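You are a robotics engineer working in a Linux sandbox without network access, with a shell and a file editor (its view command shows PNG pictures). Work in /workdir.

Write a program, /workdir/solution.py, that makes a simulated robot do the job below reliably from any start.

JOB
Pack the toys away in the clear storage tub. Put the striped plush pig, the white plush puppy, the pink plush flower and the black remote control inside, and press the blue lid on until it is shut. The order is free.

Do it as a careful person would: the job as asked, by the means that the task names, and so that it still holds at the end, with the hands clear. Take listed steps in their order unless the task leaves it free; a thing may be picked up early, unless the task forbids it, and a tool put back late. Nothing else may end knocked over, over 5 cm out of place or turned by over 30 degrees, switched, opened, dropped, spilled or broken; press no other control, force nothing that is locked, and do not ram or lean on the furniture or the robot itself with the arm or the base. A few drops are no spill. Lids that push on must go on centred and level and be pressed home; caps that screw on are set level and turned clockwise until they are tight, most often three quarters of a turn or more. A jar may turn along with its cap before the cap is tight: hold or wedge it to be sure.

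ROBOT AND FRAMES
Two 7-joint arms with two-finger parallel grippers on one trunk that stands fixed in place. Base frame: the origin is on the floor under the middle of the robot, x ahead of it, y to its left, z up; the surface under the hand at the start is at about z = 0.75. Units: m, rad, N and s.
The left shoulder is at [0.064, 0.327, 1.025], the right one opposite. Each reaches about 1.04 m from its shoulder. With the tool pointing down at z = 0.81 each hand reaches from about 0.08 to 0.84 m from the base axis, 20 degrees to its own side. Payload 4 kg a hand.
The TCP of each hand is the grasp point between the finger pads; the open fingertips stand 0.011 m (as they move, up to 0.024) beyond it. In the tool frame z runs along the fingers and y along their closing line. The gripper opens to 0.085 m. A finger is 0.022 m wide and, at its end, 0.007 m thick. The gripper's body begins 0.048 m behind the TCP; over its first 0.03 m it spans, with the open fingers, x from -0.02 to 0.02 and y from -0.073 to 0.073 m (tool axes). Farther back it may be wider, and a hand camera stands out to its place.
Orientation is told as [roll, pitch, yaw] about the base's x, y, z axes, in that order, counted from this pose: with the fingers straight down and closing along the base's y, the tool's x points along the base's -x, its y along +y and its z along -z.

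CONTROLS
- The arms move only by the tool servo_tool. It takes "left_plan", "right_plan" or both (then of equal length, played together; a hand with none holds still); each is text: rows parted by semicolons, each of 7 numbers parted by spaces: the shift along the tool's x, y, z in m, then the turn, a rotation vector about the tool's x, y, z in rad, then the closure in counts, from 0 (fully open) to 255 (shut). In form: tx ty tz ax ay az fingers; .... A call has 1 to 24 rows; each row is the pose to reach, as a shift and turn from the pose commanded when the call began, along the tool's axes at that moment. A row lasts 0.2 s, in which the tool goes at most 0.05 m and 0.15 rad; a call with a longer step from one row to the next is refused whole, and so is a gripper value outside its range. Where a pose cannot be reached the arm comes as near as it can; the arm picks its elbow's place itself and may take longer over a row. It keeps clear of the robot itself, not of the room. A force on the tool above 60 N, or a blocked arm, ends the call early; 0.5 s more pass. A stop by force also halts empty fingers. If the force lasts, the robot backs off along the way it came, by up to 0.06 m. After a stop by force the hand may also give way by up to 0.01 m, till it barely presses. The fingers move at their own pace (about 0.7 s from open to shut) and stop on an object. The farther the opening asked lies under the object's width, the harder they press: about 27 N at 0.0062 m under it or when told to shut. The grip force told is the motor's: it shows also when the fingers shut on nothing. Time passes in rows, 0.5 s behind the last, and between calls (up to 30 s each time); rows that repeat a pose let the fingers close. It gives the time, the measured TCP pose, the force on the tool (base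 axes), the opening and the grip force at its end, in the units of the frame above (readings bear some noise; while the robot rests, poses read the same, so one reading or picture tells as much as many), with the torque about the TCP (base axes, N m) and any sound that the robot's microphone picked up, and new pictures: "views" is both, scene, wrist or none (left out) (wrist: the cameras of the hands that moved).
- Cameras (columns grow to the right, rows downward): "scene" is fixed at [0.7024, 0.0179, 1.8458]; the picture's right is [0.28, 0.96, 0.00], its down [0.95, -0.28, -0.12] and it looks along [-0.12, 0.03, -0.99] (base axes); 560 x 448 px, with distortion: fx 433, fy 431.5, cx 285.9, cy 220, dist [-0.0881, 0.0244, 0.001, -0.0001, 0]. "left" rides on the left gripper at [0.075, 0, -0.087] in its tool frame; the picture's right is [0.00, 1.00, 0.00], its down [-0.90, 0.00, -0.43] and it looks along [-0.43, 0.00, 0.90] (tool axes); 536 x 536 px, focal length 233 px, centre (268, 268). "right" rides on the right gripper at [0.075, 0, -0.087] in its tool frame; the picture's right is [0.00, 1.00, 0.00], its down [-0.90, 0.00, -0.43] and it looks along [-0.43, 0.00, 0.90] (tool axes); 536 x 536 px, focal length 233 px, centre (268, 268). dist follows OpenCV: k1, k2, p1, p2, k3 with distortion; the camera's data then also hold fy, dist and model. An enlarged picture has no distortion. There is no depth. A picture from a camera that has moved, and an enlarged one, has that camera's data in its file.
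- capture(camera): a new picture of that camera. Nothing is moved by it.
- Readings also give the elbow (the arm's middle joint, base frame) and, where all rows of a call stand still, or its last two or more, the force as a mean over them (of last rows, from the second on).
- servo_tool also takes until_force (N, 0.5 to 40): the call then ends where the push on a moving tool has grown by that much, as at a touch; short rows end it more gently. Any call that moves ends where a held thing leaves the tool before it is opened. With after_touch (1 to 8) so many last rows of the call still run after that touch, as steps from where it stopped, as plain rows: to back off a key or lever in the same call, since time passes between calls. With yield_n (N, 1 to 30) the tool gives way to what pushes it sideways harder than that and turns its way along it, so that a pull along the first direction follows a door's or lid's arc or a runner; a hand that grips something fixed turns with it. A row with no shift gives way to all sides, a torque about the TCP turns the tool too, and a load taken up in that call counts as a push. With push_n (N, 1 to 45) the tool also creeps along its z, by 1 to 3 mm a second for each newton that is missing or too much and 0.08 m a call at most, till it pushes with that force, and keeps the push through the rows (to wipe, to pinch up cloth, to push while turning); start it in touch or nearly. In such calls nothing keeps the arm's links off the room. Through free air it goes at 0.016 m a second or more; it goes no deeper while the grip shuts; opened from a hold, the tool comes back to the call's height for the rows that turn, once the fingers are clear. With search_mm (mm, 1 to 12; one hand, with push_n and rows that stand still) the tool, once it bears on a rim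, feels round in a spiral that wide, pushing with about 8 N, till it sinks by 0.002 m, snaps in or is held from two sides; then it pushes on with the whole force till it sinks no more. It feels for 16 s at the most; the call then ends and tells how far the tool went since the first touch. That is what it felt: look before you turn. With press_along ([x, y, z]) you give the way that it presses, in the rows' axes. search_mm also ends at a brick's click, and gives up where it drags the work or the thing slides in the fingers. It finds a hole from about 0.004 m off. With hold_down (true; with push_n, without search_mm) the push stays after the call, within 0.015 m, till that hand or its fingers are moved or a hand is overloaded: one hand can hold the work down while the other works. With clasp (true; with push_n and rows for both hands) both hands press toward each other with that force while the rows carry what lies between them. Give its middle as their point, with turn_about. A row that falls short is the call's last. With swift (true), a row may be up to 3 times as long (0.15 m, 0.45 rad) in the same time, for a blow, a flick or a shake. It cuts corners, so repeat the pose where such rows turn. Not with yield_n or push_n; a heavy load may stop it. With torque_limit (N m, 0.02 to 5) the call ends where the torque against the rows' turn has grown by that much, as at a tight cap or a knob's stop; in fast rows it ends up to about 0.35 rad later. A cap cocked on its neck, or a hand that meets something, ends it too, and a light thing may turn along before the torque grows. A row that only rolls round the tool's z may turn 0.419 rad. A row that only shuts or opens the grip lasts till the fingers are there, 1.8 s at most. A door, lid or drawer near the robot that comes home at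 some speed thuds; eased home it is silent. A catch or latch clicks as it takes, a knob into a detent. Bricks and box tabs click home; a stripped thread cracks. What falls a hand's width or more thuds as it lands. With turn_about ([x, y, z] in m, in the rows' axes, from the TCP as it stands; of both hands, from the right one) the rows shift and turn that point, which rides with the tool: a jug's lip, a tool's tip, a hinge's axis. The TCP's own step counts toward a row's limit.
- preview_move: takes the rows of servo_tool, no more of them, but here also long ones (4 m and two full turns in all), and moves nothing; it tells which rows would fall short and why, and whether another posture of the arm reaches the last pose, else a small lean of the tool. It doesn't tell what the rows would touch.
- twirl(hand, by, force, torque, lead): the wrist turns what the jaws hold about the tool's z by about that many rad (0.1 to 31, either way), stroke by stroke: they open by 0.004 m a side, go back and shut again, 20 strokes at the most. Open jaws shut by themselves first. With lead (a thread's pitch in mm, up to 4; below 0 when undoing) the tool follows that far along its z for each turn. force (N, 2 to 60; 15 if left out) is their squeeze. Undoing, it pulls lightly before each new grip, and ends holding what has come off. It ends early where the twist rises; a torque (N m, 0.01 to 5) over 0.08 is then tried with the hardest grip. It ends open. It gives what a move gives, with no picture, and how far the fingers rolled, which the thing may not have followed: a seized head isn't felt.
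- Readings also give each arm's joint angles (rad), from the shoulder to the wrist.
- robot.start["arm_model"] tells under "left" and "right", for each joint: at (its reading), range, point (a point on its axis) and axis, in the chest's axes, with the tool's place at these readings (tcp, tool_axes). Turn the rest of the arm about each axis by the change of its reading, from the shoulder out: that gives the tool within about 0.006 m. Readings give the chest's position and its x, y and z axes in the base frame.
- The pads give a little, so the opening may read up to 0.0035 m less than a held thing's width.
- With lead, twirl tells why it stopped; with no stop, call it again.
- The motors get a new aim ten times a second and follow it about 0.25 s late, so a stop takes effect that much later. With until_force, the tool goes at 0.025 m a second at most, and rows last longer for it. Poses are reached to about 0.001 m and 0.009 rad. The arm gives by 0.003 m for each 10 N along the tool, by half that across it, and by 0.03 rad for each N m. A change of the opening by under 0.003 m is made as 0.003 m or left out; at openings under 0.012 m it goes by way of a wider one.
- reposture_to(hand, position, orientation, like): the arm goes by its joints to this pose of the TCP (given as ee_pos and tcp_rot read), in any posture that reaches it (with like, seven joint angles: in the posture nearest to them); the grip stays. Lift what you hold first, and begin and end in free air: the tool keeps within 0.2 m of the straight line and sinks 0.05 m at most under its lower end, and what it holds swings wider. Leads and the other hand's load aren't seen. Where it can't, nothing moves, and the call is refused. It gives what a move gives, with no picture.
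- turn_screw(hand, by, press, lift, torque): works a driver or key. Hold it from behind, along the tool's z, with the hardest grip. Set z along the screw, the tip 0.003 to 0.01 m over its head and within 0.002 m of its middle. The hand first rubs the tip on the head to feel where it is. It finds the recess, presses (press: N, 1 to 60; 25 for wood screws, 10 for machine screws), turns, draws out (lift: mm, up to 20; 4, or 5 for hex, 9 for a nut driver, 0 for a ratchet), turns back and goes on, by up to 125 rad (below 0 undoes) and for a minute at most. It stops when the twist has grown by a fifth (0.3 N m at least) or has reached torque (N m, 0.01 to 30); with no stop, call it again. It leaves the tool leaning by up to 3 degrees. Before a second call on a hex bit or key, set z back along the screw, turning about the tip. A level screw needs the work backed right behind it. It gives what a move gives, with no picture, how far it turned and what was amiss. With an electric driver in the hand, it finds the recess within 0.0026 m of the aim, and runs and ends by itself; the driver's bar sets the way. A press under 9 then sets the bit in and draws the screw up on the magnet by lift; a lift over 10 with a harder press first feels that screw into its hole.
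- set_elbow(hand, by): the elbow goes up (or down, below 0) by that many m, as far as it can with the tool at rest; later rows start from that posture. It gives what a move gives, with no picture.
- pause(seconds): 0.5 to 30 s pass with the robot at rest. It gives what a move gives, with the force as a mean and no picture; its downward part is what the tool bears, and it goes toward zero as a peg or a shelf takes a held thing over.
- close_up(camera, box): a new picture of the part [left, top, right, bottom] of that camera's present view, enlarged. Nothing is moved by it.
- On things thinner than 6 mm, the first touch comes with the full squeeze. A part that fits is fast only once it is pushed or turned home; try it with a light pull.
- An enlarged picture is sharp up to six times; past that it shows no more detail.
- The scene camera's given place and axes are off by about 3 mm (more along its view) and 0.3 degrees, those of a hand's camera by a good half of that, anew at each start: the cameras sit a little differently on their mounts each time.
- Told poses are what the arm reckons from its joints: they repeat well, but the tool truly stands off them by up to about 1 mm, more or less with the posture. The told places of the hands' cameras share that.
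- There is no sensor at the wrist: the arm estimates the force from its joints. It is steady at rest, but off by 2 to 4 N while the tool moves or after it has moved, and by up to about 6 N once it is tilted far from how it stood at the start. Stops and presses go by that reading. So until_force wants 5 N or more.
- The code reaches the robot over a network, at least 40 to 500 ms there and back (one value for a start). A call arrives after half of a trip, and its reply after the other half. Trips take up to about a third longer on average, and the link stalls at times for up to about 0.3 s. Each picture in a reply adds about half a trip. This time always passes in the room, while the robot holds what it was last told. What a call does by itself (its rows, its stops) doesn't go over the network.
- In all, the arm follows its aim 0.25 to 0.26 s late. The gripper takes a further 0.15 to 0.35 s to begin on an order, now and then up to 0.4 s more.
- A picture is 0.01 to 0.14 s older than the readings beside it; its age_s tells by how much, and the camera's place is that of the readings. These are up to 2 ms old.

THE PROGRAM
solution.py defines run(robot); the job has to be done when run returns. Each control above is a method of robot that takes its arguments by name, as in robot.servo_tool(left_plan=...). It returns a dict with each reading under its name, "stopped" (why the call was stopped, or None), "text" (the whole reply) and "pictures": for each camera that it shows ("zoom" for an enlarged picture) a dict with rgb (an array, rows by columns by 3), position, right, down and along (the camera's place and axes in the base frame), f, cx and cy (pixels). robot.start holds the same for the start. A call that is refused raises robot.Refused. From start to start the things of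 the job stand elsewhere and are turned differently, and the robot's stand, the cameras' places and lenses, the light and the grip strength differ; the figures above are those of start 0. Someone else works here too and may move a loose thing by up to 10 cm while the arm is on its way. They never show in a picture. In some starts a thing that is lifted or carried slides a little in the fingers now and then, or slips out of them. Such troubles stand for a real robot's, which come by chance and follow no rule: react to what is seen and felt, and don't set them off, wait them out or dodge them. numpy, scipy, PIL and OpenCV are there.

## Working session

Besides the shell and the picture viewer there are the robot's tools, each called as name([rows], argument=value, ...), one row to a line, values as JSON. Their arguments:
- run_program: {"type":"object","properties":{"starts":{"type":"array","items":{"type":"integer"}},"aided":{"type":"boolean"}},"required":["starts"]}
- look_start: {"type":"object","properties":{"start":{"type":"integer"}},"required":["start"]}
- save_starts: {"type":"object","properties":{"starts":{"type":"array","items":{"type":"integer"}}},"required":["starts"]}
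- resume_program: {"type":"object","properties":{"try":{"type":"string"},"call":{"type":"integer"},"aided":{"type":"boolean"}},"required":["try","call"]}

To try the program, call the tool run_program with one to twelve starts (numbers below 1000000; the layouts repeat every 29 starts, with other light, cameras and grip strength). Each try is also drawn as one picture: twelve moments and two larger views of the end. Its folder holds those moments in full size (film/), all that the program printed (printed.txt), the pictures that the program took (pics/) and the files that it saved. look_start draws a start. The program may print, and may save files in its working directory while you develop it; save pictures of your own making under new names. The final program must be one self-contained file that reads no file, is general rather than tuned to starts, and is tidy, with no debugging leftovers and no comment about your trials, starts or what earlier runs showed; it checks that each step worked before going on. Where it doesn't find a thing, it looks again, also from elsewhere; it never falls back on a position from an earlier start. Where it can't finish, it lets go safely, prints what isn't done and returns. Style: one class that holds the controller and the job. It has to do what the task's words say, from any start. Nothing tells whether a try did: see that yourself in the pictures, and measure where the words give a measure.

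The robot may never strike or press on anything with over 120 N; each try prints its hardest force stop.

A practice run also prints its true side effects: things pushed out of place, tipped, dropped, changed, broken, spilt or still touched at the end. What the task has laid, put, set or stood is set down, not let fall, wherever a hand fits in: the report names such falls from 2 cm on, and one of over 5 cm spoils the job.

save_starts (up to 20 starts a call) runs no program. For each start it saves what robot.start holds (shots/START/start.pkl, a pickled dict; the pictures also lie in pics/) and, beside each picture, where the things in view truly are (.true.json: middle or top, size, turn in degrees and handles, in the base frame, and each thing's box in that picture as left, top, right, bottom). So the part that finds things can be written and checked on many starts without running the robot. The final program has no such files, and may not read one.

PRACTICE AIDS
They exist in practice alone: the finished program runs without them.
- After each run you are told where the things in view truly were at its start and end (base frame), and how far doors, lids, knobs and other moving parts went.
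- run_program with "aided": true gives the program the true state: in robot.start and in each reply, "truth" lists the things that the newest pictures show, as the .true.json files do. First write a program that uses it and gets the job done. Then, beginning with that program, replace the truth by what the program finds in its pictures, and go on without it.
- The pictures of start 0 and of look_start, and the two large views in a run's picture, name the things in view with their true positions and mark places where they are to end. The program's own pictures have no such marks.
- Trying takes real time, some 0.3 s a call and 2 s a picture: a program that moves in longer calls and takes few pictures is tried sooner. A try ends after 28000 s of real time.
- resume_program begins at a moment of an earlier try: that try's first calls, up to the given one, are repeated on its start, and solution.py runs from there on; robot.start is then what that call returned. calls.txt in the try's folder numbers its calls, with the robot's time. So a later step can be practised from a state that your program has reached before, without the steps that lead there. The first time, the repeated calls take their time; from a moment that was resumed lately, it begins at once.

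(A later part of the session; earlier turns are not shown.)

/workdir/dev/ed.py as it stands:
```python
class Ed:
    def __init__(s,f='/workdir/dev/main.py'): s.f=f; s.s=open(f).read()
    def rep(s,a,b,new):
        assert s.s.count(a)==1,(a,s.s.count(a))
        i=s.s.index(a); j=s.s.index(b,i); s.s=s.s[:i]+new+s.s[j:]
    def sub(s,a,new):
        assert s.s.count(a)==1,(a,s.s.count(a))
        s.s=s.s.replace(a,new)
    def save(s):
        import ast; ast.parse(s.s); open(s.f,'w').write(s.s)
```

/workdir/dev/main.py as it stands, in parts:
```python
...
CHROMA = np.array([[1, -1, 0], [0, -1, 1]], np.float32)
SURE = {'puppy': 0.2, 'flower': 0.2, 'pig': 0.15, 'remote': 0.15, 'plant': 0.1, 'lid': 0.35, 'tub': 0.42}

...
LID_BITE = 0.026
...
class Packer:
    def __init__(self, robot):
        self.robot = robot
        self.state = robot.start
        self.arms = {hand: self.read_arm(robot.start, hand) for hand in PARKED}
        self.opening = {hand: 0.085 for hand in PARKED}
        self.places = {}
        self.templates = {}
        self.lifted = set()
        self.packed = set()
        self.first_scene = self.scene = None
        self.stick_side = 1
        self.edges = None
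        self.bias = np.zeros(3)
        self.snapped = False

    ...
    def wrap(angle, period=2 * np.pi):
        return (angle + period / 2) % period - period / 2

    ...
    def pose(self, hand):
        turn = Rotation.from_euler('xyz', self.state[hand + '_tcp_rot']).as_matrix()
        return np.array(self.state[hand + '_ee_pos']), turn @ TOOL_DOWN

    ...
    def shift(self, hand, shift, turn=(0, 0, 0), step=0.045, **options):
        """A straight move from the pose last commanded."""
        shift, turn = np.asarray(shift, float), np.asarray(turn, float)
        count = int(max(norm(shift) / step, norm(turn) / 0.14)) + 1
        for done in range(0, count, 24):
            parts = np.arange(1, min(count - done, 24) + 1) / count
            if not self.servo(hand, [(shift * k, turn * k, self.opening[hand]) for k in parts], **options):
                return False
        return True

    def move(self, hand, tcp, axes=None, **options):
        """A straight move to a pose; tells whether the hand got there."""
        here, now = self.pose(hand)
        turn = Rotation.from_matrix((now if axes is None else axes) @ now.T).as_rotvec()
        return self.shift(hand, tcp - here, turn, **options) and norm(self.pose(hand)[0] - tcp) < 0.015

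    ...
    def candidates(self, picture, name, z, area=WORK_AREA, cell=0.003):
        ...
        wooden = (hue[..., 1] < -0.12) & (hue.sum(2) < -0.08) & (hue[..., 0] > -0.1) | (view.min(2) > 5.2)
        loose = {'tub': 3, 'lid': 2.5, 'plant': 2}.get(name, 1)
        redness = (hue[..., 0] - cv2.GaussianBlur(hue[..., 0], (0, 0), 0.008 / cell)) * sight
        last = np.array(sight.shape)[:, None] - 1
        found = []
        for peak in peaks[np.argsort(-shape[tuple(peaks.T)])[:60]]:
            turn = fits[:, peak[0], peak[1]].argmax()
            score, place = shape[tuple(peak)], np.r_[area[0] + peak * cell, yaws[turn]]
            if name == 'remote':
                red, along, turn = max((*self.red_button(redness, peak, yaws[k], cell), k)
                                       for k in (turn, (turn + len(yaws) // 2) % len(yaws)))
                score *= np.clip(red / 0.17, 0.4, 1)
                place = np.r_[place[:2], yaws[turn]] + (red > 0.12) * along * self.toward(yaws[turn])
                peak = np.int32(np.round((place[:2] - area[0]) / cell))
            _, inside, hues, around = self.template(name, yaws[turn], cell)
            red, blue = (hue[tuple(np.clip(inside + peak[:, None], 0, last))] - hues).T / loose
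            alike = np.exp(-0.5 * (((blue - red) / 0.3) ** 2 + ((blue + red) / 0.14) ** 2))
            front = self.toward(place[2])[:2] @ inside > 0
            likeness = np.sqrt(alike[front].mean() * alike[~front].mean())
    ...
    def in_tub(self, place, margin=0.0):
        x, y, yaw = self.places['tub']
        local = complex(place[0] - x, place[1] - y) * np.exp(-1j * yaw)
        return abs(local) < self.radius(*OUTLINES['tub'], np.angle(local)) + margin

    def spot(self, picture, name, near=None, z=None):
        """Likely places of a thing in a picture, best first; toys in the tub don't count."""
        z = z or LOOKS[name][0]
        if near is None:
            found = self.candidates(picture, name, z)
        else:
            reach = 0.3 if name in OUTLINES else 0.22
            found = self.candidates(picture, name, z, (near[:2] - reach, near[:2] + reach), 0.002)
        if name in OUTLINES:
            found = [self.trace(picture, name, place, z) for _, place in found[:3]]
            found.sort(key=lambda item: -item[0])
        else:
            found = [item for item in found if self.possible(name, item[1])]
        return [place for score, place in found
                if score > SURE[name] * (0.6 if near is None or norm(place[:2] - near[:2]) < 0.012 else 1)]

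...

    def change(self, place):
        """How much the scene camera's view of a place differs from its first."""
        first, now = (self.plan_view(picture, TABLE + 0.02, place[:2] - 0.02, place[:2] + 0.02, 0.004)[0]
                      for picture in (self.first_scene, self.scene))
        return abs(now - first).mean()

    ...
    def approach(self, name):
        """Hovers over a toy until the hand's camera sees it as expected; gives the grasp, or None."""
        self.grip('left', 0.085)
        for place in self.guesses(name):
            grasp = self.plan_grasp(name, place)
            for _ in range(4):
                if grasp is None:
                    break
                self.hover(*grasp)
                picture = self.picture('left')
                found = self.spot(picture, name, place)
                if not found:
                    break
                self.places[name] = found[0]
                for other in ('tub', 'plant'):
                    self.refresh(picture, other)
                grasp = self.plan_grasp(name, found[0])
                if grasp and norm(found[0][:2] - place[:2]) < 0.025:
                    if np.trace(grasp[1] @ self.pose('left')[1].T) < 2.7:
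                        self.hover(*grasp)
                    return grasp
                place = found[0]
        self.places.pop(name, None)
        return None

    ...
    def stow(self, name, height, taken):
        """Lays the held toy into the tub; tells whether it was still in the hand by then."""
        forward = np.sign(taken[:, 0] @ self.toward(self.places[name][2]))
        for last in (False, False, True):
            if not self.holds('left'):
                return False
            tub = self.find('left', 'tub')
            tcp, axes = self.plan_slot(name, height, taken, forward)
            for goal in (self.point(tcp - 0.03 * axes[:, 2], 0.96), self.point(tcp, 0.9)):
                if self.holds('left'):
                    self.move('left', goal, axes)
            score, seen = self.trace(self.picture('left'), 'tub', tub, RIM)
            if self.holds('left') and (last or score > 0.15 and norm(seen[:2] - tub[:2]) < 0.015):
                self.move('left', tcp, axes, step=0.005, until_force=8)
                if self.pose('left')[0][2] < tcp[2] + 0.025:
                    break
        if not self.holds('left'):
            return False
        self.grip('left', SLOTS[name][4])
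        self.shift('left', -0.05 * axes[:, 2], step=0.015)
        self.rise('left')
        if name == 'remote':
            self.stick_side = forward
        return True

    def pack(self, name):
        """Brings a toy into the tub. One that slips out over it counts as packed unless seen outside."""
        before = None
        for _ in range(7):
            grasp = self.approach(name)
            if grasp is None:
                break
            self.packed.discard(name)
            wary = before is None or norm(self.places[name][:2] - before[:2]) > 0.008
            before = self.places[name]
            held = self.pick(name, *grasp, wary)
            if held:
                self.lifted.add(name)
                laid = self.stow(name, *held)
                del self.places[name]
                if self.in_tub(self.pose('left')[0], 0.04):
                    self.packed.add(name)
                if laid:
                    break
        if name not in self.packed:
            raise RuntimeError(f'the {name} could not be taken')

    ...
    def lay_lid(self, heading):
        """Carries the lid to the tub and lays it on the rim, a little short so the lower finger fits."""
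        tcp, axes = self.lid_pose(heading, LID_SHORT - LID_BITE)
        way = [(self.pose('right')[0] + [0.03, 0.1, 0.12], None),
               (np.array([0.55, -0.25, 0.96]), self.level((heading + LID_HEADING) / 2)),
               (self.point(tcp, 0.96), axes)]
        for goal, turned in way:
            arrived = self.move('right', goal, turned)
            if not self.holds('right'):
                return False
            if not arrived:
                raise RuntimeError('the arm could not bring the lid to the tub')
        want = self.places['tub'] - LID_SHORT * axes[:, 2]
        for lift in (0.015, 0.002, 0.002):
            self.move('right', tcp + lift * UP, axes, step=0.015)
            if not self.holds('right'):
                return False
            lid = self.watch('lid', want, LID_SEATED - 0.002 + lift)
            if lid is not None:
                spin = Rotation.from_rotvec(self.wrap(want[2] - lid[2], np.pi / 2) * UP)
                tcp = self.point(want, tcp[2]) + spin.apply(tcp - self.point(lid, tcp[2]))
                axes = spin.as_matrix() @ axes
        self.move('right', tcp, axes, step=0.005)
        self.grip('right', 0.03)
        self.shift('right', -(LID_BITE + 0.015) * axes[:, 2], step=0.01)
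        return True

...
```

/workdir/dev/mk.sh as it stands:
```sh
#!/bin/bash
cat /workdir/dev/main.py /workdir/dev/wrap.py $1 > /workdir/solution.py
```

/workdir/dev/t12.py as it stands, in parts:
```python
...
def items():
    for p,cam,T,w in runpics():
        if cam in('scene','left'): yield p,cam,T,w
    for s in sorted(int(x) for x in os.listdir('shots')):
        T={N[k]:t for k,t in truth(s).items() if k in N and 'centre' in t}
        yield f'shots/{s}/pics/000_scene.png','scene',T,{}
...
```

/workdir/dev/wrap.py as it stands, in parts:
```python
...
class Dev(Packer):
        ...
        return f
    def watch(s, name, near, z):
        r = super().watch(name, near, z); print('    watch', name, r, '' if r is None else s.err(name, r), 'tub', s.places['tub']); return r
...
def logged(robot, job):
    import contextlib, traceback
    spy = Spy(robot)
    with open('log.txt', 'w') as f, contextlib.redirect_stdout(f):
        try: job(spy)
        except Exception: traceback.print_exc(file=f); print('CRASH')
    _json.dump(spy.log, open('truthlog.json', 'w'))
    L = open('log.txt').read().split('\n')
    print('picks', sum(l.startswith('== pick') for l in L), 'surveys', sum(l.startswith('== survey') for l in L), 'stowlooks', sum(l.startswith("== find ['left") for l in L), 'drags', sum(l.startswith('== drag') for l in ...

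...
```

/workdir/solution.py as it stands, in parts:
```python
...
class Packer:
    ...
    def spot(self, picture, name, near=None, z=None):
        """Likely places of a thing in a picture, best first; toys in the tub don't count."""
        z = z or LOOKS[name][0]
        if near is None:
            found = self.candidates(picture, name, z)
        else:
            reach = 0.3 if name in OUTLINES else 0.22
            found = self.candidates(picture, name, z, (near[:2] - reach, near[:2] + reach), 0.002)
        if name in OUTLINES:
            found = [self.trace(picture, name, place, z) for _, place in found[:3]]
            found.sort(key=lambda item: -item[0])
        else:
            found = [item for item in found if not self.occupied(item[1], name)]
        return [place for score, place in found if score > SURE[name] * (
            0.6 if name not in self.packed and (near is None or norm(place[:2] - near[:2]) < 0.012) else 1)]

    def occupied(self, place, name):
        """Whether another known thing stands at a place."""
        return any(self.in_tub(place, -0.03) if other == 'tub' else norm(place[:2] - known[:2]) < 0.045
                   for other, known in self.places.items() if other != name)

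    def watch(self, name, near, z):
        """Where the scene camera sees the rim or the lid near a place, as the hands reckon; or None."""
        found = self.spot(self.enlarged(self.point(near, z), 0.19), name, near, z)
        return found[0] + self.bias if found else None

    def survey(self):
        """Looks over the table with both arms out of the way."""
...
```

```bash
cd /workdir; cat > dev/e1.py <<'EOF'
from ed import Ed
e=Ed()
e.sub("SURE = {'puppy': 0.2, 'flower': 0.2, 'pig': 0.15, 'remote': 0.15,","SURE = {'puppy': 0.22, 'flower': 0.2, 'pig': 0.2, 'remote': 0.24,")
e.sub("def spot(self, picture, name, near=None, z=None):","def spot(self, picture, name, near=None, z=None, strict=False):")
e.rep("        return [place for score, place in found\n","    def change(self",'''        return [place for score, place in found if score > SURE[name] * (
            1 if strict or near is not None and norm(place[:2] - near[:2]) > 0.02 else 0.5)]

    def possible(self, name, place):
        """No other thing stands at the place; for a toy that has been moved, the table has changed there."""
        for other, known in self.places.items():
            if other == 'tub':
                if self.in_tub(place, 0.03 if name in self.packed - self.slipped else -0.02):
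                    return False
            elif other != name and norm(place[:2] - known[:2]) < 0.045:
                return False
        return name not in self.packed | self.slipped or self.change(place) > 0.08

''')
e.sub("self.lifted = set()","self.slipped = set()")
e.sub("found = self.spot(picture, name, place)\n                if not found:\n                    break\n                self.places[name] = found[0]\n                for other","found = self.spot(picture, name, place, strict=name not in self.slipped)\n                if not found:\n                    break\n                self.places[name] = found[0]\n                for other")
e.rep("            if held:\n                self.lifted","        if name not in self.packed:\n            raise",'''            if held:
                laid = self.stow(name, *held)
                del self.places[name]
                if self.in_tub(self.pose('left')[0], 0.06):
                    self.packed.add(name)
                if laid:
                    break
                self.slipped.add(name)
        self.slipped.discard(name)
''')
e.sub('''        if name == 'remote':
            self.stick_side = forward
        return True''','''        return True''')
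e.sub('''        for last in (False, False, True):''','''        if name == 'remote':
            self.stick_side = forward
        for last in (False, False, True):''')
e.sub("self.shift('right', -(LID_BITE + 0.015) * axes[:, 2], step=0.01)","self.move('right', tcp - (LID_BITE + 0.015) * axes[:, 2], axes, step=0.01)")
e.save()
w=Ed('/workdir/dev/wrap.py')
w.sub("    def watch(s, name, near, z):","    def change(s, place):\n        r = super().change(place)\n        if r > 0.05: print('    change', place[:2], '%.2f' % r)\n        return r\n    def watch(s, name, near, z):")
w.sub("'lost', sum(","'stick', sum('!' in l for l in L), 'refused', sum('REFUSED' in l for l in L), 'lost', sum(")
w.save()
EOF
python3 dev/e1.py; dev/mk.sh
```

```text
(no output)
```

run_program(starts=[5,14,15,16,17,18,19,29], aided=true)

```text
start 5: the program ran to its end; ended at 240 s after 111 calls; force stops 0; side effects: tub/cap is still touched; picture: runs/041_start5/film.png
truly, at the start (base frame, m): remote control middle [0.269, 0.191, 0.761], turned -3.0 degrees; storage tub top [0.539, 0.351, 0.753], turned -150.0 degrees; striped plush pig middle [0.4, -0.104, 0.776]; storage tub middle [0.539, 0.351, 0.802], turned -150.0 degrees; plush puppy middle [0.74, 0.081, 0.768]; plush flower middle [0.592, -0.049, 0.768]; drive stick middle [0.313, 0.193, 0.787], turned to -0.0 degrees (shut 0.0, open 25.0); light button middle [0.232, 0.174, 0.764], slid to -0.0 (shut 0.0, open 0.003); artificial plant middle [0.583, 0.084, 0.781], turned -129.0 degrees
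truly, at the end (base frame, m): remote control middle [0.562, 0.305, 0.764], turned 31.0 degrees; striped plush pig middle [0.522, 0.309, 0.8]; storage tub middle [0.536, 0.357, 0.802], turned -151.0 degrees; plush puppy middle [0.542, 0.376, 0.802]; plush flower middle [0.533, 0.381, 0.77]; tub lid middle [0.572, -0.105, 0.813], turned -138.0 degrees; artificial plant middle [0.583, 0.084, 0.781], turned -129.0 degrees
truly, parts that move: drive stick turns from 0 (shut) to 25 (open) degrees: -0 at the start, -0.3 to 0.2 on the way, -0 at the end; light button slides from 0 (shut) to 3 (open) mm: -0 at the start, -0 to -0 on the way, -0 at the end; front wheels turns from 0 (shut) to 360 (open) degrees: 6 at the start, 6 to 6 on the way, 6 at the end; rear wheels turns from 0 (shut) to 360 (open) degrees: 0 at the start, 0 to 0 on the way, 0 at the end; clear pencil case lid turns from 0 (shut) to 115 (open) degrees: -0 at the start, -0 to -0 on the way, -0 at the end; blue pencil case lid turns from 0 (shut) to 115 (open) degrees: -0 at the start, -0 to -0 on the way, -0 at the end; pink box lid turns from 0 (shut) to 115 (open) degrees: -0 at the start, -0 to -0 on the way, -0 at the end
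picks 4 surveys 2 stowlooks 5 drags 1 pushes 1 takes 1 stick 0 refused 0 lost 0 short 2 | Not done: the lid is not shut

start 14: the program ran to its end; ended at 320 s after 151 calls; force stops 0; side effects: none; picture: runs/041_start14/film.png
truly, at the start (base frame, m): remote control middle [0.414, 0.236, 0.761], turned 113.0 degrees; storage tub top [0.681, 0.457, 0.753], turned -4.0 degrees; striped plush pig middle [0.5, -0.104, 0.776]; storage tub middle [0.681, 0.457, 0.802], turned -4.0 degrees; plush puppy middle [0.84, 0.081, 0.768]; plush flower middle [0.692, -0.049, 0.768]; drive stick middle [0.393, 0.275, 0.787], turned to -0.0 degrees (shut 0.0, open 25.0)
truly, at the end (base frame, m): remote control middle [0.675, 0.407, 0.764], turned 171.0 degrees; striped plush pig middle [0.731, 0.435, 0.793]; storage tub middle [0.682, 0.456, 0.802], turned -4.0 degrees; plush puppy middle [0.715, 0.481, 0.81]; plush flower middle [0.68, 0.484, 0.77]; tub lid middle [0.682, 0.456, 0.854], turned -98.0 degrees; drive stick middle [0.631, 0.41, 0.79], turned to 0.0 degrees (shut 0.0, open 25.0); front wheels middle [0.95, 0.496, 0.781], turned to 6.0 degrees (shut 0.0, open 360.0); radio car middle [0.95, 0.548, 0.773], turned -90.0 degrees; test button middle [0.7, 0.82, 0.77], slid to -0.0 (shut 0.0, open 0.003); battery tester middle [0.74, 0.82, 0.765], turned -90.0 degrees; artificial plant middle [0.683, 0.084, 0.781], turned -129.0 degrees; tester spring middle [0.726, 0.845, 0.775], slid to -0.0 (shut 0.0, open 0.003)
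truly, parts that move: drive stick turns from 0 (shut) to 25 (open) degrees: -0 at the start, -0.1 to 0.3 on the way, 0 at the end; light button slides from 0 (shut) to 3 (open) mm: -0 at the start, -0 to -0 on the way, -0 at the end; front wheels turns from 0 (shut) to 360 (open) degrees: 6 at the start, 6 to 6 on the way, 6 at the end; test button slides from 0 (shut) to 3 (open) mm: -0 at the start, -0 to -0 on the way, -0 at the end; clear pencil case lid turns from 0 (shut) to 115 (open) degrees: -0 at the start, -0 to -0 on the way, -0 at the end; blue pencil case lid turns from 0 (shut) to 115 (open) degrees: -0 at the start, -0 to -0 on the way, -0 at the end; tester spring slides from 0 (shut) to 3 (open) mm: -0 at the start, -0 to -0 on the way, -0 at the end; green box lid turns from 0 (shut) to 115 (open) degrees: -0 at the start, -0 to -0 on the way, -0 at the end
picks 6 surveys 3 stowlooks 6 drags 1 pushes 1 takes 1 stick 0 refused 0 lost 1 short 0 | The toys are in the tub and the lid is shut.

start 15: the program ran to its end; ended at 263 s after 132 calls; force stops 0; side effects: none; picture: runs/041_start15/film.png
truly, at the start (base frame, m): remote control middle [0.208, -0.013, 0.761], turned 72.0 degrees; storage tub top [0.528, 0.325, 0.753], turned -16.0 degrees; striped plush pig middle [0.4, -0.154, 0.776]; storage tub middle [0.528, 0.325, 0.802], turned -16.0 degrees; plush puppy middle [0.74, 0.031, 0.768]; plush flower middle [0.592, -0.099, 0.768]; drive stick middle [0.218, 0.03, 0.787], turned to -0.0 degrees (shut 0.0, open 25.0); light button middle [0.214, -0.053, 0.764], slid to -0.0 (shut 0.0, open 0.003)
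truly, at the end (base frame, m): remote control middle [0.515, 0.285, 0.764], turned 161.0 degrees; striped plush pig middle [0.55, 0.283, 0.802]; storage tub middle [0.529, 0.33, 0.802], turned -16.0 degrees; plush puppy middle [0.552, 0.338, 0.808]; plush flower middle [0.552, 0.355, 0.77]; tub lid middle [0.527, 0.33, 0.856], turned -104.0 degrees; drive stick middle [0.472, 0.295, 0.79], turned to -0.0 degrees (shut 0.0, open 25.0); artificial plant middle [0.583, 0.034, 0.781], turned -129.0 degrees; radio car middle [0.85, 0.498, 0.773], turned -90.0 degrees
truly, parts that move: drive stick turns from 0 (shut) to 25 (open) degrees: -0 at the start, -0.1 to -0 on the way, -0 at the end; light button slides from 0 (shut) to 3 (open) mm: -0 at the start, -0 to -0 on the way, -0 at the end; front wheels turns from 0 (shut) to 360 (open) degrees: 6 at the start, 6 to 6 on the way, 6 at the end; rear wheels turns from 0 (shut) to 360 (open) degrees: 0 at the start, 0 to 0 on the way, 0 at the end; clear pencil case lid turns from 0 (shut) to 115 (open) degrees: -0 at the start, -0 to -0 on the way, -0 at the end; blue pencil case lid turns from 0 (shut) to 115 (open) degrees: -0 at the start, -0 to -0 on the way, -0 at the end; pink box lid turns from 0 (shut) to 115 (open) degrees: -0 at the start, -0 to -0 on the way, -0 at the end
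picks 4 surveys 2 stowlooks 5 drags 1 pushes 1 takes 1 stick 0 refused 0 lost 0 short 1 | The toys are in the tub and the lid is shut.

start 16: the program ran to its end; ended at 426 s after 183 calls; force stops 0; side effects: none; picture: runs/041_start16/film.png
truly, at the start (base frame, m): remote control middle [0.505, 0.324, 0.761], turned 5.0 degrees; storage tub top [0.702, 0.309, 0.753], turned -172.0 degrees; striped plush pig middle [0.45, -0.154, 0.776]; storage tub middle [0.702, 0.309, 0.802], turned -172.0 degrees; plush puppy middle [0.79, 0.031, 0.768]; plush flower middle [0.642, -0.099, 0.768]; light button middle [0.471, 0.303, 0.764], slid to -0.0 (shut 0.0, open 0.003); drive stick middle [0.549, 0.331, 0.787], turned to -0.0 degrees (shut 0.0, open 25.0)
truly, at the end (base frame, m): remote control middle [0.709, 0.265, 0.764], turned 4.0 degrees; striped plush pig middle [0.689, 0.259, 0.802]; storage tub middle [0.706, 0.31, 0.802], turned -171.0 degrees; plush puppy middle [0.718, 0.324, 0.8]; plush flower middle [0.694, 0.333, 0.77]
truly, parts that move: light button slides from 0 (shut) to 3 (open) mm: -0 at the start, -0 to -0 on the way, -0 at the end; drive stick turns from 0 (shut) to 25 (open) degrees: -0 at the start, -0 to 0.1 on the way, 0 at the end; front wheels turns from 0 (shut) to 360 (open) degrees: 6 at the start, 6 to 6 on the way, 6 at the end; rear wheels turns from 0 (shut) to 360 (open) degrees: 0 at the start, 0 to 0 on the way, 0 at the end; clear pencil case lid turns from 0 (shut) to 115 (open) degrees: -0 at the start, -0 to -0 on the way, -0 at the end; blue pencil case lid turns from 0 (shut) to 115 (open) degrees: -0 at the start, -0 to -0 on the way, -0 at the end; car power switch slides from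 0 (shut) to 6 (open) mm: 0 at the start, 0 to 0 on the way, 0 at the end; pink box lid turns from 0 (shut) to 115 (open) degrees: -0 at the start, -0 to -0 on the way, -0 at the end
picks 5 surveys 2 stowlooks 5 drags 1 pushes 1 takes 1 stick 0 refused 0 lost 0 short 4 | Not done: the lid is not shut

start 17: the program ran to its end; ended at 370 s after 149 calls; force stops 0; side effects: none; picture: runs/041_start17/film.png
truly, at the start (base frame, m): remote control middle [0.322, -0.014, 0.761], turned 114.0 degrees; storage tub top [0.685, 0.509, 0.753], turned 148.0 degrees; striped plush pig middle [0.45, -0.104, 0.776]; storage tub middle [0.685, 0.509, 0.802], turned 148.0 degrees; plush puppy middle [0.79, 0.081, 0.768]; plush flower middle [0.642, -0.049, 0.768]; drive stick middle [0.3, 0.024, 0.787], turned to -0.0 degrees (shut 0.0, open 25.0); light button middle [0.354, -0.039, 0.764], slid to -0.0 (shut 0.0, open 0.003); artificial plant middle [0.633, 0.084, 0.781], turned -129.0 degrees
truly, at the end (base frame, m): remote control middle [0.722, 0.483, 0.764], turned -124.0 degrees; striped plush pig middle [0.73, 0.514, 0.801]; storage tub middle [0.686, 0.509, 0.802], turned 148.0 degrees; plush puppy middle [0.677, 0.528, 0.809]; plush flower middle [0.659, 0.522, 0.77]; tub lid middle [0.686, 0.509, 0.854], turned -124.0 degrees; drive stick middle [0.7, 0.444, 0.79], turned to -0.0 degrees (shut 0.0, open 25.0); cover screw middle [0.9, 0.517, 0.79], turned -90.0 degrees; battery cover middle [0.9, 0.544, 0.794], turned -90.0 degrees; front wheels middle [0.9, 0.496, 0.781], turned to 6.0 degrees (shut 0.0, open 360.0); radio car middle [0.9, 0.548, 0.773], turned -90.0 degrees; rear wheels middle [0.9, 0.599, 0.788], turned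 to 0.0 degrees (shut 0.0, open 360.0); car power switch middle [0.903, 0.615, 0.798], slid to 0.0 (shut 0.0, open 0.006); test button middle [0.65, 0.82, 0.77], slid to -0.0 (shut 0.0, open 0.003); battery tester middle [0.69, 0.82, 0.765], turned -90.0 degrees; tester spring middle [0.676, 0.845, 0.775], slid to -0.0 (shut 0.0, open 0.003)
truly, parts that move: drive stick turns from 0 (shut) to 25 (open) degrees: -0 at the start, -0.1 to 0.1 on the way, -0 at the end; light button slides from 0 (shut) to 3 (open) mm: -0 at the start, -0 to -0 on the way, -0 at the end; front wheels turns from 0 (shut) to 360 (open) degrees: 6 at the start, 6 to 6 on the way, 6 at the end; test button slides from 0 (shut) to 3 (open) mm: -0 at the start, -0 to -0 on the way, -0 at the end; rear wheels turns from 0 (shut) to 360 (open) degrees: 0 at the start, 0 to 0 on the way, 0 at the end; tester spring slides from 0 (shut) to 3 (open) mm: -0 at the start, -0 to -0 on the way, -0 at the end; green box lid turns from 0 (shut) to 115 (open) degrees: -0 at the start, -0 to -0 on the way, -0 at the end; car power switch slides from 0 (shut) to 6 (open) mm: 0 at the start, 0 to 0 on the way, 0 at the end
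picks 5 surveys 4 stowlooks 6 drags 1 pushes 1 takes 1 stick 0 refused 0 lost 1 short 1 | The toys are in the tub and the lid is shut.

start 18: the program ran to its end; ended at 310 s after 132 calls; force stops 0; side effects: none; picture: runs/041_start18/film.png
truly, at the start (base frame, m): remote control middle [0.263, 0.26, 0.761], turned -82.0 degrees; storage tub top [0.61, 0.406, 0.753], turned -64.0 degrees; striped plush pig middle [0.45, -0.104, 0.776]; storage tub middle [0.61, 0.406, 0.802], turned -64.0 degrees; plush puppy middle [0.79, 0.081, 0.768]; plush flower middle [0.642, -0.049, 0.768]; artificial plant middle [0.633, 0.084, 0.781], turned -129.0 degrees; drive stick middle [0.274, 0.217, 0.787], turned to -0.0 degrees (shut 0.0, open 25.0)
truly, at the end (base frame, m): remote control middle [0.629, 0.364, 0.764], turned -155.0 degrees; striped plush pig middle [0.654, 0.388, 0.801]; storage tub middle [0.611, 0.406, 0.802], turned -64.0 degrees; plush puppy middle [0.615, 0.424, 0.811]; plush flower middle [0.596, 0.43, 0.77]; tub lid middle [0.613, 0.404, 0.854], turned -155.0 degrees; drive stick middle [0.591, 0.342, 0.79], turned to -0.0 degrees (shut 0.0, open 25.0); front wheels middle [0.9, 0.496, 0.781], turned to 6.0 degrees (shut 0.0, open 360.0); battery cover middle [0.9, 0.544, 0.794], turned -90.0 degrees; radio car middle [0.9, 0.548, 0.773], turned -90.0 degrees; rear wheels middle [0.9, 0.599, 0.788], turned to 0.0 degrees (shut 0.0, open 360.0); artificial plant middle [0.633, 0.084, 0.781], turned -129.0 degrees
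truly, parts that move: drive stick turns from 0 (shut) to 25 (open) degrees: -0 at the start, -0.1 to 0.1 on the way, -0 at the end; light button slides from 0 (shut) to 3 (open) mm: -0 at the start, -0 to -0 on the way, -0 at the end; front wheels turns from 0 (shut) to 360 (open) degrees: 6 at the start, 6 to 6 on the way, 6 at the end; rear wheels turns from 0 (shut) to 360 (open) degrees: 0 at the start, 0 to 0 on the way, 0 at the end; clear pencil case lid turns from 0 (shut) to 115 (open) degrees: -0 at the start, -0 to -0 on the way, -0 at the end; blue pencil case lid turns from 0 (shut) to 115 (open) degrees: -0 at the start, -0 to -0 on the way, -0 at the end; pink box lid turns from 0 (shut) to 115 (open) degrees: -0 at the start, -0 to -0 on the way, -0 at the end
picks 4 surveys 2 stowlooks 5 drags 1 pushes 1 takes 1 stick 0 refused 0 lost 0 short 0 | The toys are in the tub and the lid is shut.

start 19: the program ran to its end; ended at 276 s after 132 calls; force stops 0; side effects: none; picture: runs/041_start19/film.png
truly, at the start (base frame, m): remote control middle [0.364, -0.024, 0.761], turned -148.0 degrees; storage tub top [0.563, 0.36, 0.753], turned 140.0 degrees; striped plush pig middle [0.45, -0.154, 0.776]; storage tub middle [0.563, 0.36, 0.802], turned 140.0 degrees; plush puppy middle [0.79, 0.031, 0.768]; plush flower middle [0.642, -0.099, 0.768]; drive stick middle [0.329, -0.051, 0.787], turned to -0.0 degrees (shut 0.0, open 25.0); light button middle [0.385, 0.011, 0.764], slid to -0.0 (shut 0.0, open 0.003)
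truly, at the end (base frame, m): remote control middle [0.533, 0.319, 0.764], turned 135.0 degrees; striped plush pig middle [0.59, 0.311, 0.794]; storage tub middle [0.564, 0.36, 0.802], turned 140.0 degrees; plush puppy middle [0.603, 0.356, 0.811]; plush flower middle [0.579, 0.379, 0.77]; tub lid middle [0.561, 0.362, 0.854], turned -129.0 degrees; drive stick middle [0.499, 0.347, 0.79], turned to -0.0 degrees (shut 0.0, open 25.0); front wheels middle [0.9, 0.446, 0.781], turned to 6.0 degrees (shut 0.0, open 360.0); artificial plant middle [0.633, 0.034, 0.781], turned -129.0 degrees; battery cover middle [0.9, 0.494, 0.794], turned -90.0 degrees; radio car middle [0.9, 0.498, 0.773], turned -90.0 degrees
truly, parts that move: drive stick turns from 0 (shut) to 25 (open) degrees: -0 at the start, -0 to 0.1 on the way, -0 at the end; light button slides from 0 (shut) to 3 (open) mm: -0 at the start, -0 to -0 on the way, -0 at the end; front wheels turns from 0 (shut) to 360 (open) degrees: 6 at the start, 6 to 6 on the way, 6 at the end; clear pencil case lid turns from 0 (shut) to 115 (open) degrees: -0 at the start, -0 to -0 on the way, -0 at the end; blue pencil case lid turns from 0 (shut) to 115 (open) degrees: -0 at the start, -0 to -0 on the way, -0 at the end; rear wheels turns from 0 (shut) to 360 (open) degrees: 0 at the start, 0 to 0 on the way, 0 at the end; test button slides from 0 (shut) to 3 (open) mm: -0 at the start, -0 to -0 on the way, -0 at the end; tester spring slides from 0 (shut) to 3 (open) mm: -0 at the start, -0 to -0 on the way, -0 at the end
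picks 4 surveys 2 stowlooks 5 drags 1 pushes 1 takes 1 stick 0 refused 0 lost 0 short 0 | The toys are in the tub and the lid is shut.

start 29: the program ran to its end; ended at 341 s after 174 calls; force stops 0; side effects: none; picture: runs/041_start29/film.png
truly, at the start (base frame, m): remote control middle [0.563, 0.327, 0.761], turned -70.0 degrees; storage tub top [0.82, 0.31, 0.753], turned -90.0 degrees; striped plush pig middle [0.5, -0.104, 0.776]; storage tub middle [0.82, 0.31, 0.802], turned -90.0 degrees; plush puppy middle [0.84, 0.081, 0.768]; plush flower middle [0.692, -0.049, 0.768]; drive stick middle [0.582, 0.287, 0.787], turned to -0.0 degrees (shut 0.0, open 25.0)
truly, at the end (base frame, m): remote control middle [0.82, 0.268, 0.764], turned -3.0 degrees; striped plush pig middle [0.794, 0.262, 0.802]; storage tub middle [0.823, 0.31, 0.802], turned -91.0 degrees; plush puppy middle [0.837, 0.323, 0.8]; plush flower middle [0.817, 0.336, 0.77]
truly, parts that move: drive stick turns from 0 (shut) to 25 (open) degrees: -0 at the start, -0.1 to -0 on the way, 0 at the end; light button slides from 0 (shut) to 3 (open) mm: -0 at the start, -0 to -0 on the way, -0 at the end; front wheels turns from 0 (shut) to 360 (open) degrees: 6 at the start, 6 to 6 on the way, 6 at the end; rear wheels turns from 0 (shut) to 360 (open) degrees: 0 at the start, 0 to 0 on the way, 0 at the end; clear pencil case lid turns from 0 (shut) to 115 (open) degrees: -0 at the start, -0 to -0 on the way, -0 at the end; blue pencil case lid turns from 0 (shut) to 115 (open) degrees: -0 at the start, -0 to -0 on the way, -0 at the end; pink box lid turns from 0 (shut) to 115 (open) degrees: -0 at the start, -0 to -0 on the way, -0 at the end; car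 power switch slides from 0 (shut) to 6 (open) mm: 0 at the start, 0 to 0 on the way, 0 at the end
picks 4 surveys 2 stowlooks 5 drags 1 pushes 1 takes 1 stick 0 refused 0 lost 0 short 1 | Not done: the lid is not shut
```

```bash
cd /workdir; for s in 5 16 29; do echo "--- $s"; f=runs/041_start$s/log.txt; n=$(grep -n "== lay_lid" $f | head -1 | cut -d: -f1); grep "Stopped" $f;  sed -n "$n,\$p" $f | grep -v "capture\|close_up\|cand \|trace" | cut -c1-$([ $s = 5 ] && echo 330 || echo 160) | head -$([ $s = 5 ] && echo 16 || echo 44); done
```

```text
--- 5
Stopped: the arm could not bring the lid to the tub
== lay_lid [np.float64(0.532875188402973)]
[104] 222s servo r [0.3515, -0.3924, 0.9066] w 0.0105 F [3.9, 2.6, -1.0] [-1.2 1.1 -0.1 2.1 2.2 -1.5 1.6] e1.22 
    ~ lid [0.382, -0.399, 0.781] -> [0.412, -0.299, 0.902] yaw -124.0 tilt 3 top None
[105] 224s servo r [0.5501, -0.2509, 0.9598] w 0.0105 F [2.5, 3.5, -1.3] [-0.8 1.0 -0.4 2.3 1.3 -1.3 1.8] e1.25 
    ~ lid [0.412, -0.299, 0.902] -> [0.63, -0.174, 0.956] yaw -137.0 tilt 2 top None
[106] 226s servo r [0.5199, -0.1319, 0.9609] w 0.0105 F [1.8, 4.6, -0.3] [-0.6 1.3 -0.8 2.5 0.7 -1.3 2.5] e1.14 ['right hand out of reach, approached as far as the arm can: row 3 (row 3: joint 4 at its end (1 is at the shoulder); short by 0.005 m and 0.0']
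    ~ lid [0.63, -0.174, 0.956] -> [0.604, -0.059, 0.957] yaw -140.0 tilt 2 top None
Stopped: the arm could not bring the lid to the tub
[107] 233s servo r [0.5204, -0.1319, 0.843] w 0.0105 F [3.1, 1.0, 1.4] [-0.6 1.6 -0.6 2.4 1.0 -1.3 2.6] e1.01 
    ~ lid [0.604, -0.059, 0.957] -> [0.604, -0.059, 0.839] yaw -140.0 tilt 2 top None
[108] 235s servo r [0.52, -0.1314, 0.8148] w 0.0105 F [1.9, 1.3, 1.5] [-0.6 1.7 -0.6 2.3 1.1 -1.3 2.5] e0.97 ['stopped in row 9 (right hand): TOUCH']
    ~ lid [0.604, -0.059, 0.839] -> [0.604, -0.059, 0.815] yaw -140.0 tilt 1 top None
[109] 236s servo r [0.5215, -0.1308, 0.8179] w 0.0597 F [5.6, 5.9, 7.6] [-0.6 1.7 -0.6 2.3 1.0 -1.3 2.5] e0.99 
    ~ lid [0.604, -0.059, 0.815] -> [0.603, -0.061, 0.791] yaw -139.0 tilt 17 top None
[110] 237s servo r [0.4834, -0.1637, 0.8176] w 0.0597 F [5.1, 3.1, 8.2] [-0.7 1.7 -0.5 2.4 1.1 -1.4 2.6] e0.98 
    ~ lid [0.603, -0.061, 0.791] -> [0.58, -0.099, 0.78] yaw -139.0 tilt 11 top None
--- 16
== lay_lid [np.float64(0.1802853557241324)]
[113] 259s servo r [0.4083, -0.4441, 0.9054] w 0.0104 F [1.4, -2.2, 0.8] [-1.2 1.1 -0.2 1.9 2.2 -1.5 1.4] e1.21 
    ~ lid [0.437, -0.448, 0.779] -> [0.466, -0.348, 0.9] yaw -123.0 tilt 3 top None
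[114] 261s servo r [0.5492, -0.2504, 0.9601] w 0.0104 F [1.1, -1.9, 1.7] [-0.8 1.1 -0.5 2.5 1.0 -1.3 2.1] e1.22 
    ~ lid [0.466, -0.348, 0.9] -> [0.642, -0.186, 0.955] yaw -147.0 tilt 3 top None
[115] 266s servo r [0.5586, 0.2856, 0.9589] w 0.0104 F [1.3, -2.4, 1.3] [0.8 1.4 -0.9 1.2 -0.5 -1.7 2.6] e1.12 
    ~ lid [0.642, -0.186, 0.955] -> [0.669, 0.307, 0.954] yaw -171.0 tilt 2 top None
[116] 268s servo r [0.5614, 0.2851, 0.8697] w 0.0104 F [0.9, -1.7, 1.2] [0.9 1.5 -0.8 1.2 -0.5 -1.7 2.5] e1.05 
    ~ lid [0.669, 0.307, 0.954] -> [0.672, 0.307, 0.865] yaw -171.0 tilt 3 top None
    watch lid [0.672  0.305  0.1424] err mm [-0. -2.] -0.8 deg z 0.865 tilt 3 tub [0.7013 0.3111 0.1476]
[118] 270s servo r [0.561, 0.2859, 0.859] w 0.0104 F [0.6, -2.8, 4.9] [0.9 1.5 -0.8 1.1 -0.5 -1.7 2.5] e1.04 
    ~ lid [0.672, 0.307, 0.865] -> [0.672, 0.307, 0.859] yaw -171.0 tilt 0 top None
    watch lid [0.6712 0.3074 0.1568] err mm [-0.8  0.4] -0.0 deg z 0.859 tilt 0 tub [0.7013 0.3111 0.1476]
[120] 272s servo r [0.56, 0.2857, 0.8594] w 0.0104 F [0.8, -1.1, 6.1] [0.9 1.5 -0.8 1.1 -0.5 -1.7 2.5] e1.04 
    watch lid [0.6703 0.3072 0.1566] err mm [-0.7  0.2] -0.0 deg z 0.859 tilt 0 tub [0.7013 0.3111 0.1476]
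[122] 274s servo r [0.56, 0.2859, 0.8565] w 0.0108 F [-1.5, 0.1, 8.1] [0.9 1.5 -0.8 1.1 -0.5 -1.7 2.5] e1.04 
[123] 275s servo r [0.5618, 0.2833, 0.849] w 0.031 F [-0.1, 0.0, 1.6] [0.9 1.5 -0.8 1.1 -0.5 -1.7 2.5] e1.04 
[124] 277s servo r [0.5211, 0.278, 0.8548] w 0.031 F [1.1, -1.9, 2.7] [0.9 1.5 -0.8 1.2 -0.5 -1.8 2.5] e1.04 
   -> True
== slide_lid []
[125] 278s servo r [0.5211, 0.2781, 0.8551] w 0.0 F [1.1, -1.7, 3.0] [0.9 1.5 -0.8 1.2 -0.5 -1.8 2.5] e1.04 
[126] 281s servo r [0.5563, 0.286, 0.854] w 0.0 F [0.9, -0.9, 1.4] [0.9 1.5 -0.8 1.1 -0.5 -1.7 2.5] e1.04 
    ~ lid [0.672, 0.307, 0.859] -> [0.694, 0.313, 0.858] yaw -170.0 tilt 2 top None
    watch lid [0.6951 0.312  0.1811] err mm [ 1.1 -1. ] 0.4 deg z 0.858 tilt 2 tub [0.7013 0.3111 0.1476]
[128] 283s servo r [0.5621, 0.2867, 0.8539] w 0.0 F [0.6, -0.7, 1.6] [0.9 1.5 -0.8 1.1 -0.5 -1.7 2.5] e1.04 
    ~ lid [0.694, 0.313, 0.858] -> [0.7, 0.314, 0.857] yaw -169.0 tilt 1 top None
[129] 285s servo r [0.5325, 0.2818, 0.8549] w 0.0 F [1.3, -0.4, 3.3] [0.9 1.5 -0.8 1.2 -0.5 -1.7 2.5] e1.04 
== press_lid []
[130] 286s servo r [0.5332, 0.2816, 0.9701] w 0.0 F [0.1, -1.0, 2.8] [0.9 1.3 -0.9 1.3 -0.6 -1.7 2.6] e1.12 
[131] 300s repos r [0.2002, -0.6504, 1.0999] w 0.0 F [-0.4, 0.8, 0.9] [-1.1 0.1 0.1 1.6 -0.0 1.5 -0.0] e1.44 
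    watch lid [0.7002 0.3131 0.187 ] err mm [ 0.2 -0.9] -0.3 deg z 0.857 tilt 1 tub [0.7013 0.3111 0.1476]
[133] 305s repos l [0.5425, 0.3178, 0.9896] w 0.0612 F [-0.3, -0.2, 1.0] [-0.0 0.2 -0.1 1.9 0.0 0.6 -0.0] e1.44 
[134] 307s servo l [0.7016, 0.3132, 0.9127] w 0.0853 F [0.9, 0.5, 0.2]  
[135] 309s servo l [0.7023, 0.3131, 0.8875] w 0.0853 F [-0.1, -0.1, -0.8]  
[136] 312s servo l [0.7026, 0.3133, 0.8758] w 0.0853 F [0.2, 0.3, 1.4]  ['stopped in row 8 (left hand): TOUCH']
[137] 313s servo l [0.7028, 0.3113, 0.8742] w 0.086 F [-0.7, 0.1, 9.7]  
[138] 315s servo l [0.7032, 0.3114, 0.874] w 0.086 F [-3.7, 0.2, 16.1]  
[139] 317s servo l [0.704, 0.3113, 0.8737] w 0.086 F [-5.7, 0.4, 21.3]  
[140] 319s servo l [0.7044, 0.3113, 0.8735] w 0.086 F [-5.9, 0.0, 27.3]  
[141] 321s servo l [0.7047, 0.3115, 0.8735] w 0.0864 F [-7.8, 0.6, 33.9]  
[142] 322s servo l [0.703, 0.3127, 0.8868] w 0.0853 F [0.9, -0.4, -0.6]  
[143] 324s servo l [0.7112, 0.3127, 0.955] w 0.0853 F [-0.2, 0.1, 0.4]  ['left hand out of reach, approached as far as the arm can: row 3 (row 3: joint 4, 6 at 
[144] 328s repos l [0.1996, 0.7001, 1.1003] w 0.0853 F [-0.6, 0.4, 0.2] [-1.2 0.2 0.0 1.5 -0.0 1.5 0.0] e1.44 
    watch lid [0.7013 0.3134 0.1886] err mm [ 0.3 -0.6] -0.2 deg z 0.857 tilt 1 tub [0.7013 0.3111 0.1476]
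--- 29
== lay_lid [np.float64(0.09617264660270552)]
[104] 210s servo r [0.4586, -0.3973, 0.9063] w 0.0104 F [2.4, -0.9, 2.5] [-1.1 1.1 -0.2 1.9 2.1 -1.5 1.4] e1.21 
    ~ lid [0.484, -0.401, 0.781] -> [0.514, -0.301, 0.902] yaw -126.0 tilt 2 top None
[105] 212s servo r [0.549, -0.2504, 0.9604] w 0.0104 F [3.3, -1.4, 3.8] [-0.8 1.1 -0.6 2.5 0.9 -1.4 2.2] e1.21 
    ~ lid [0.514, -0.301, 0.902] -> [0.643, -0.191, 0.956] yaw -153.0 tilt 2 top None
[106] 216s servo r [0.677, 0.2982, 0.9604] w 0.0104 F [3.7, 0.3, 3.9] [0.8 1.5 -1.0 0.8 -0.4 -1.4 2.8] e1.06 
    ~ lid [0.643, -0.191, 0.956] -> [0.787, 0.31, 0.955] yaw -180.0 tilt 3 top None
[107] 218s servo r [0.6766, 0.298, 0.8696] w 0.0104 F [3.4, 0.0, 5.7] [0.9 1.7 -1.0 0.7 -0.4 -1.4 2.7] e1.00 
    ~ lid [0.787, 0.31, 0.955] -> [0.787, 0.31, 0.865] yaw -180.0 tilt 2 top None
    watch lid [ 0.7842  0.3077 -0.0079] err mm [-2.8 -2.3] -0.5 deg z 0.865 tilt 2 tub [ 0.8192  0.3116 -0.0052]
[109] 219s servo r [0.6819, 0.298, 0.86] w 0.0104 F [1.5, -0.6, 9.1] [0.9 1.7 -0.9 0.6 -0.3 -1.4 2.7] e0.98 
    ~ lid [0.787, 0.31, 0.865] -> [0.792, 0.309, 0.86] yaw -180.0 tilt 0 top None
    watch lid [0.7909 0.3118 0.0003] err mm [-1.1  2.8] 0.0 deg z 0.86 tilt 0 tub [ 0.8192  0.3116 -0.0052]
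[111] 220s servo r [0.6805, 0.2968, 0.8592] w 0.0104 F [3.1, 1.1, 10.8] [0.9 1.7 -0.9 0.7 -0.4 -1.4 2.7] e0.99 
    watch lid [0.7895 0.3108 0.0038] err mm [-1.5  1.8] 0.2 deg z 0.859 tilt 0 tub [ 0.8192  0.3116 -0.0052]
[113] 221s servo r [0.6795, 0.2963, 0.8566] w 0.0109 F [3.6, 2.9, 12.3] [0.9 1.7 -0.9 0.6 -0.4 -1.4 2.7] e0.99 
[114] 223s servo r [0.6797, 0.2959, 0.858] w 0.0299 F [2.8, 0.9, 5.1] [0.9 1.7 -0.9 0.6 -0.4 -1.4 2.7] e0.98 ["right hand out of reach, approached as far as the
[115] 226s servo r [0.6368, 0.2908, 0.8448] w 0.0299 F [2.4, -0.2, 4.8] [0.9 1.7 -0.9 0.8 -0.4 -1.5 2.6] e0.99 
   -> True
== slide_lid []
[116] 227s servo r [0.6368, 0.2907, 0.8448] w 0.0 F [2.5, -0.2, 4.8] [0.9 1.7 -0.9 0.8 -0.4 -1.5 2.6] e0.99 
[117] 230s servo r [0.672, 0.2997, 0.8543] w 0.0 F [1.6, 0.8, 5.5] [0.9 1.7 -0.9 0.6 -0.4 -1.4 2.7] e0.99 
    ~ lid [0.792, 0.309, 0.86] -> [0.813, 0.312, 0.857] yaw -178.0 tilt 2 top None
    watch lid [0.8118 0.3128 0.034 ] err mm [-1.2  0.8] -0.1 deg z 0.857 tilt 2 tub [ 0.8192  0.3116 -0.0052]
[119] 231s servo r [0.6799, 0.2998, 0.8541] w 0.0 F [1.1, 0.7, 4.6] [0.9 1.7 -0.9 0.6 -0.4 -1.4 2.7] e0.98 
    ~ lid [0.813, 0.312, 0.857] -> [0.819, 0.313, 0.857] yaw -178.0 tilt 1 top None
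[120] 232s servo r [0.6499, 0.2974, 0.8548] w 0.0 F [4.6, 0.9, 5.1] [0.9 1.7 -0.9 0.7 -0.4 -1.5 2.7] e0.99 
== press_lid []
[121] 233s servo r [0.6498, 0.2967, 0.9691] w 0.0 F [3.2, -0.2, 4.4] [0.8 1.5 -1.0 0.9 -0.4 -1.5 2.8] e1.07 
[122] 247s repos r [0.2001, -0.6503, 1.0994] w 0.0 F [1.1, 1.1, -1.4] [-1.2 0.1 -0.0 1.6 0.0 1.5 -0.0] e1.44 
    watch lid [0.8184 0.3127 0.0455] err mm [-0.6 -0.3] 0.6 deg z 0.857 tilt 1 tub [ 0.8192  0.3116 -0.0052]
[124] 250s repos l [0.6611, 0.3167, 0.9896] w 0.0611 F [0.6, -1.4, -1.7] [0.0 0.5 -0.0 1.6 0.0 0.7 0.0] e1.40 
[125] 252s servo l [0.8162, 0.3134, 0.9132] w 0.0853 F [0.2, -1.7, 1.0]  
[126] 254s servo l [0.8167, 0.3126, 0.8879] w 0.0853 F [-0.5, -2.1, 0.4]  
[127] 256s servo l [0.8167, 0.3129, 0.8743] w 0.0853 F [0.5, -0.1, 1.4]  ['stopped in row 9 (left hand): TOUCH']
[128] 258s servo l [0.8174, 0.3112, 0.8738] w 0.0861 F [0.3, -0.8, 9.1]  
[129] 260s servo l [0.8177, 0.3111, 0.8737] w 0.0861 F [-2.6, -0.4, 15.3]  
[130] 261s servo l [0.818, 0.3111, 0.8734] w 0.0861 F [-5.2, -1.1, 21.2]  
[131] 263s servo l [0.8185, 0.3112, 0.8734] w 0.0861 F [-6.4, -0.7, 27.8]  
[132] 264s servo l [0.8192, 0.3113, 0.8732] w 0.0861 F [-8.6, -0.7, 32.9]  
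[133] 265s servo l [0.817, 0.3127, 0.8798] w 0.0853 F [1.0, -0.1, -0.8]  
[134] 266s servo l [0.8029, 0.3133, 0.9704] w 0.0853 F [2.4, -1.2, 0.4]  
[135] 270s repos l [0.1993, 0.7001, 1.1004] w 0.0853 F [1.9, 0.0, 2.0] [-1.2 0.2 0.0 1.5 -0.0 1.5 0.0] e1.44 
    watch lid [0.8181 0.3132 1.6158] err mm [-0.9 -0.8] 0.6 deg z 0.857 tilt 1 tub [ 0.8192  0.3116 -0.0052]
```

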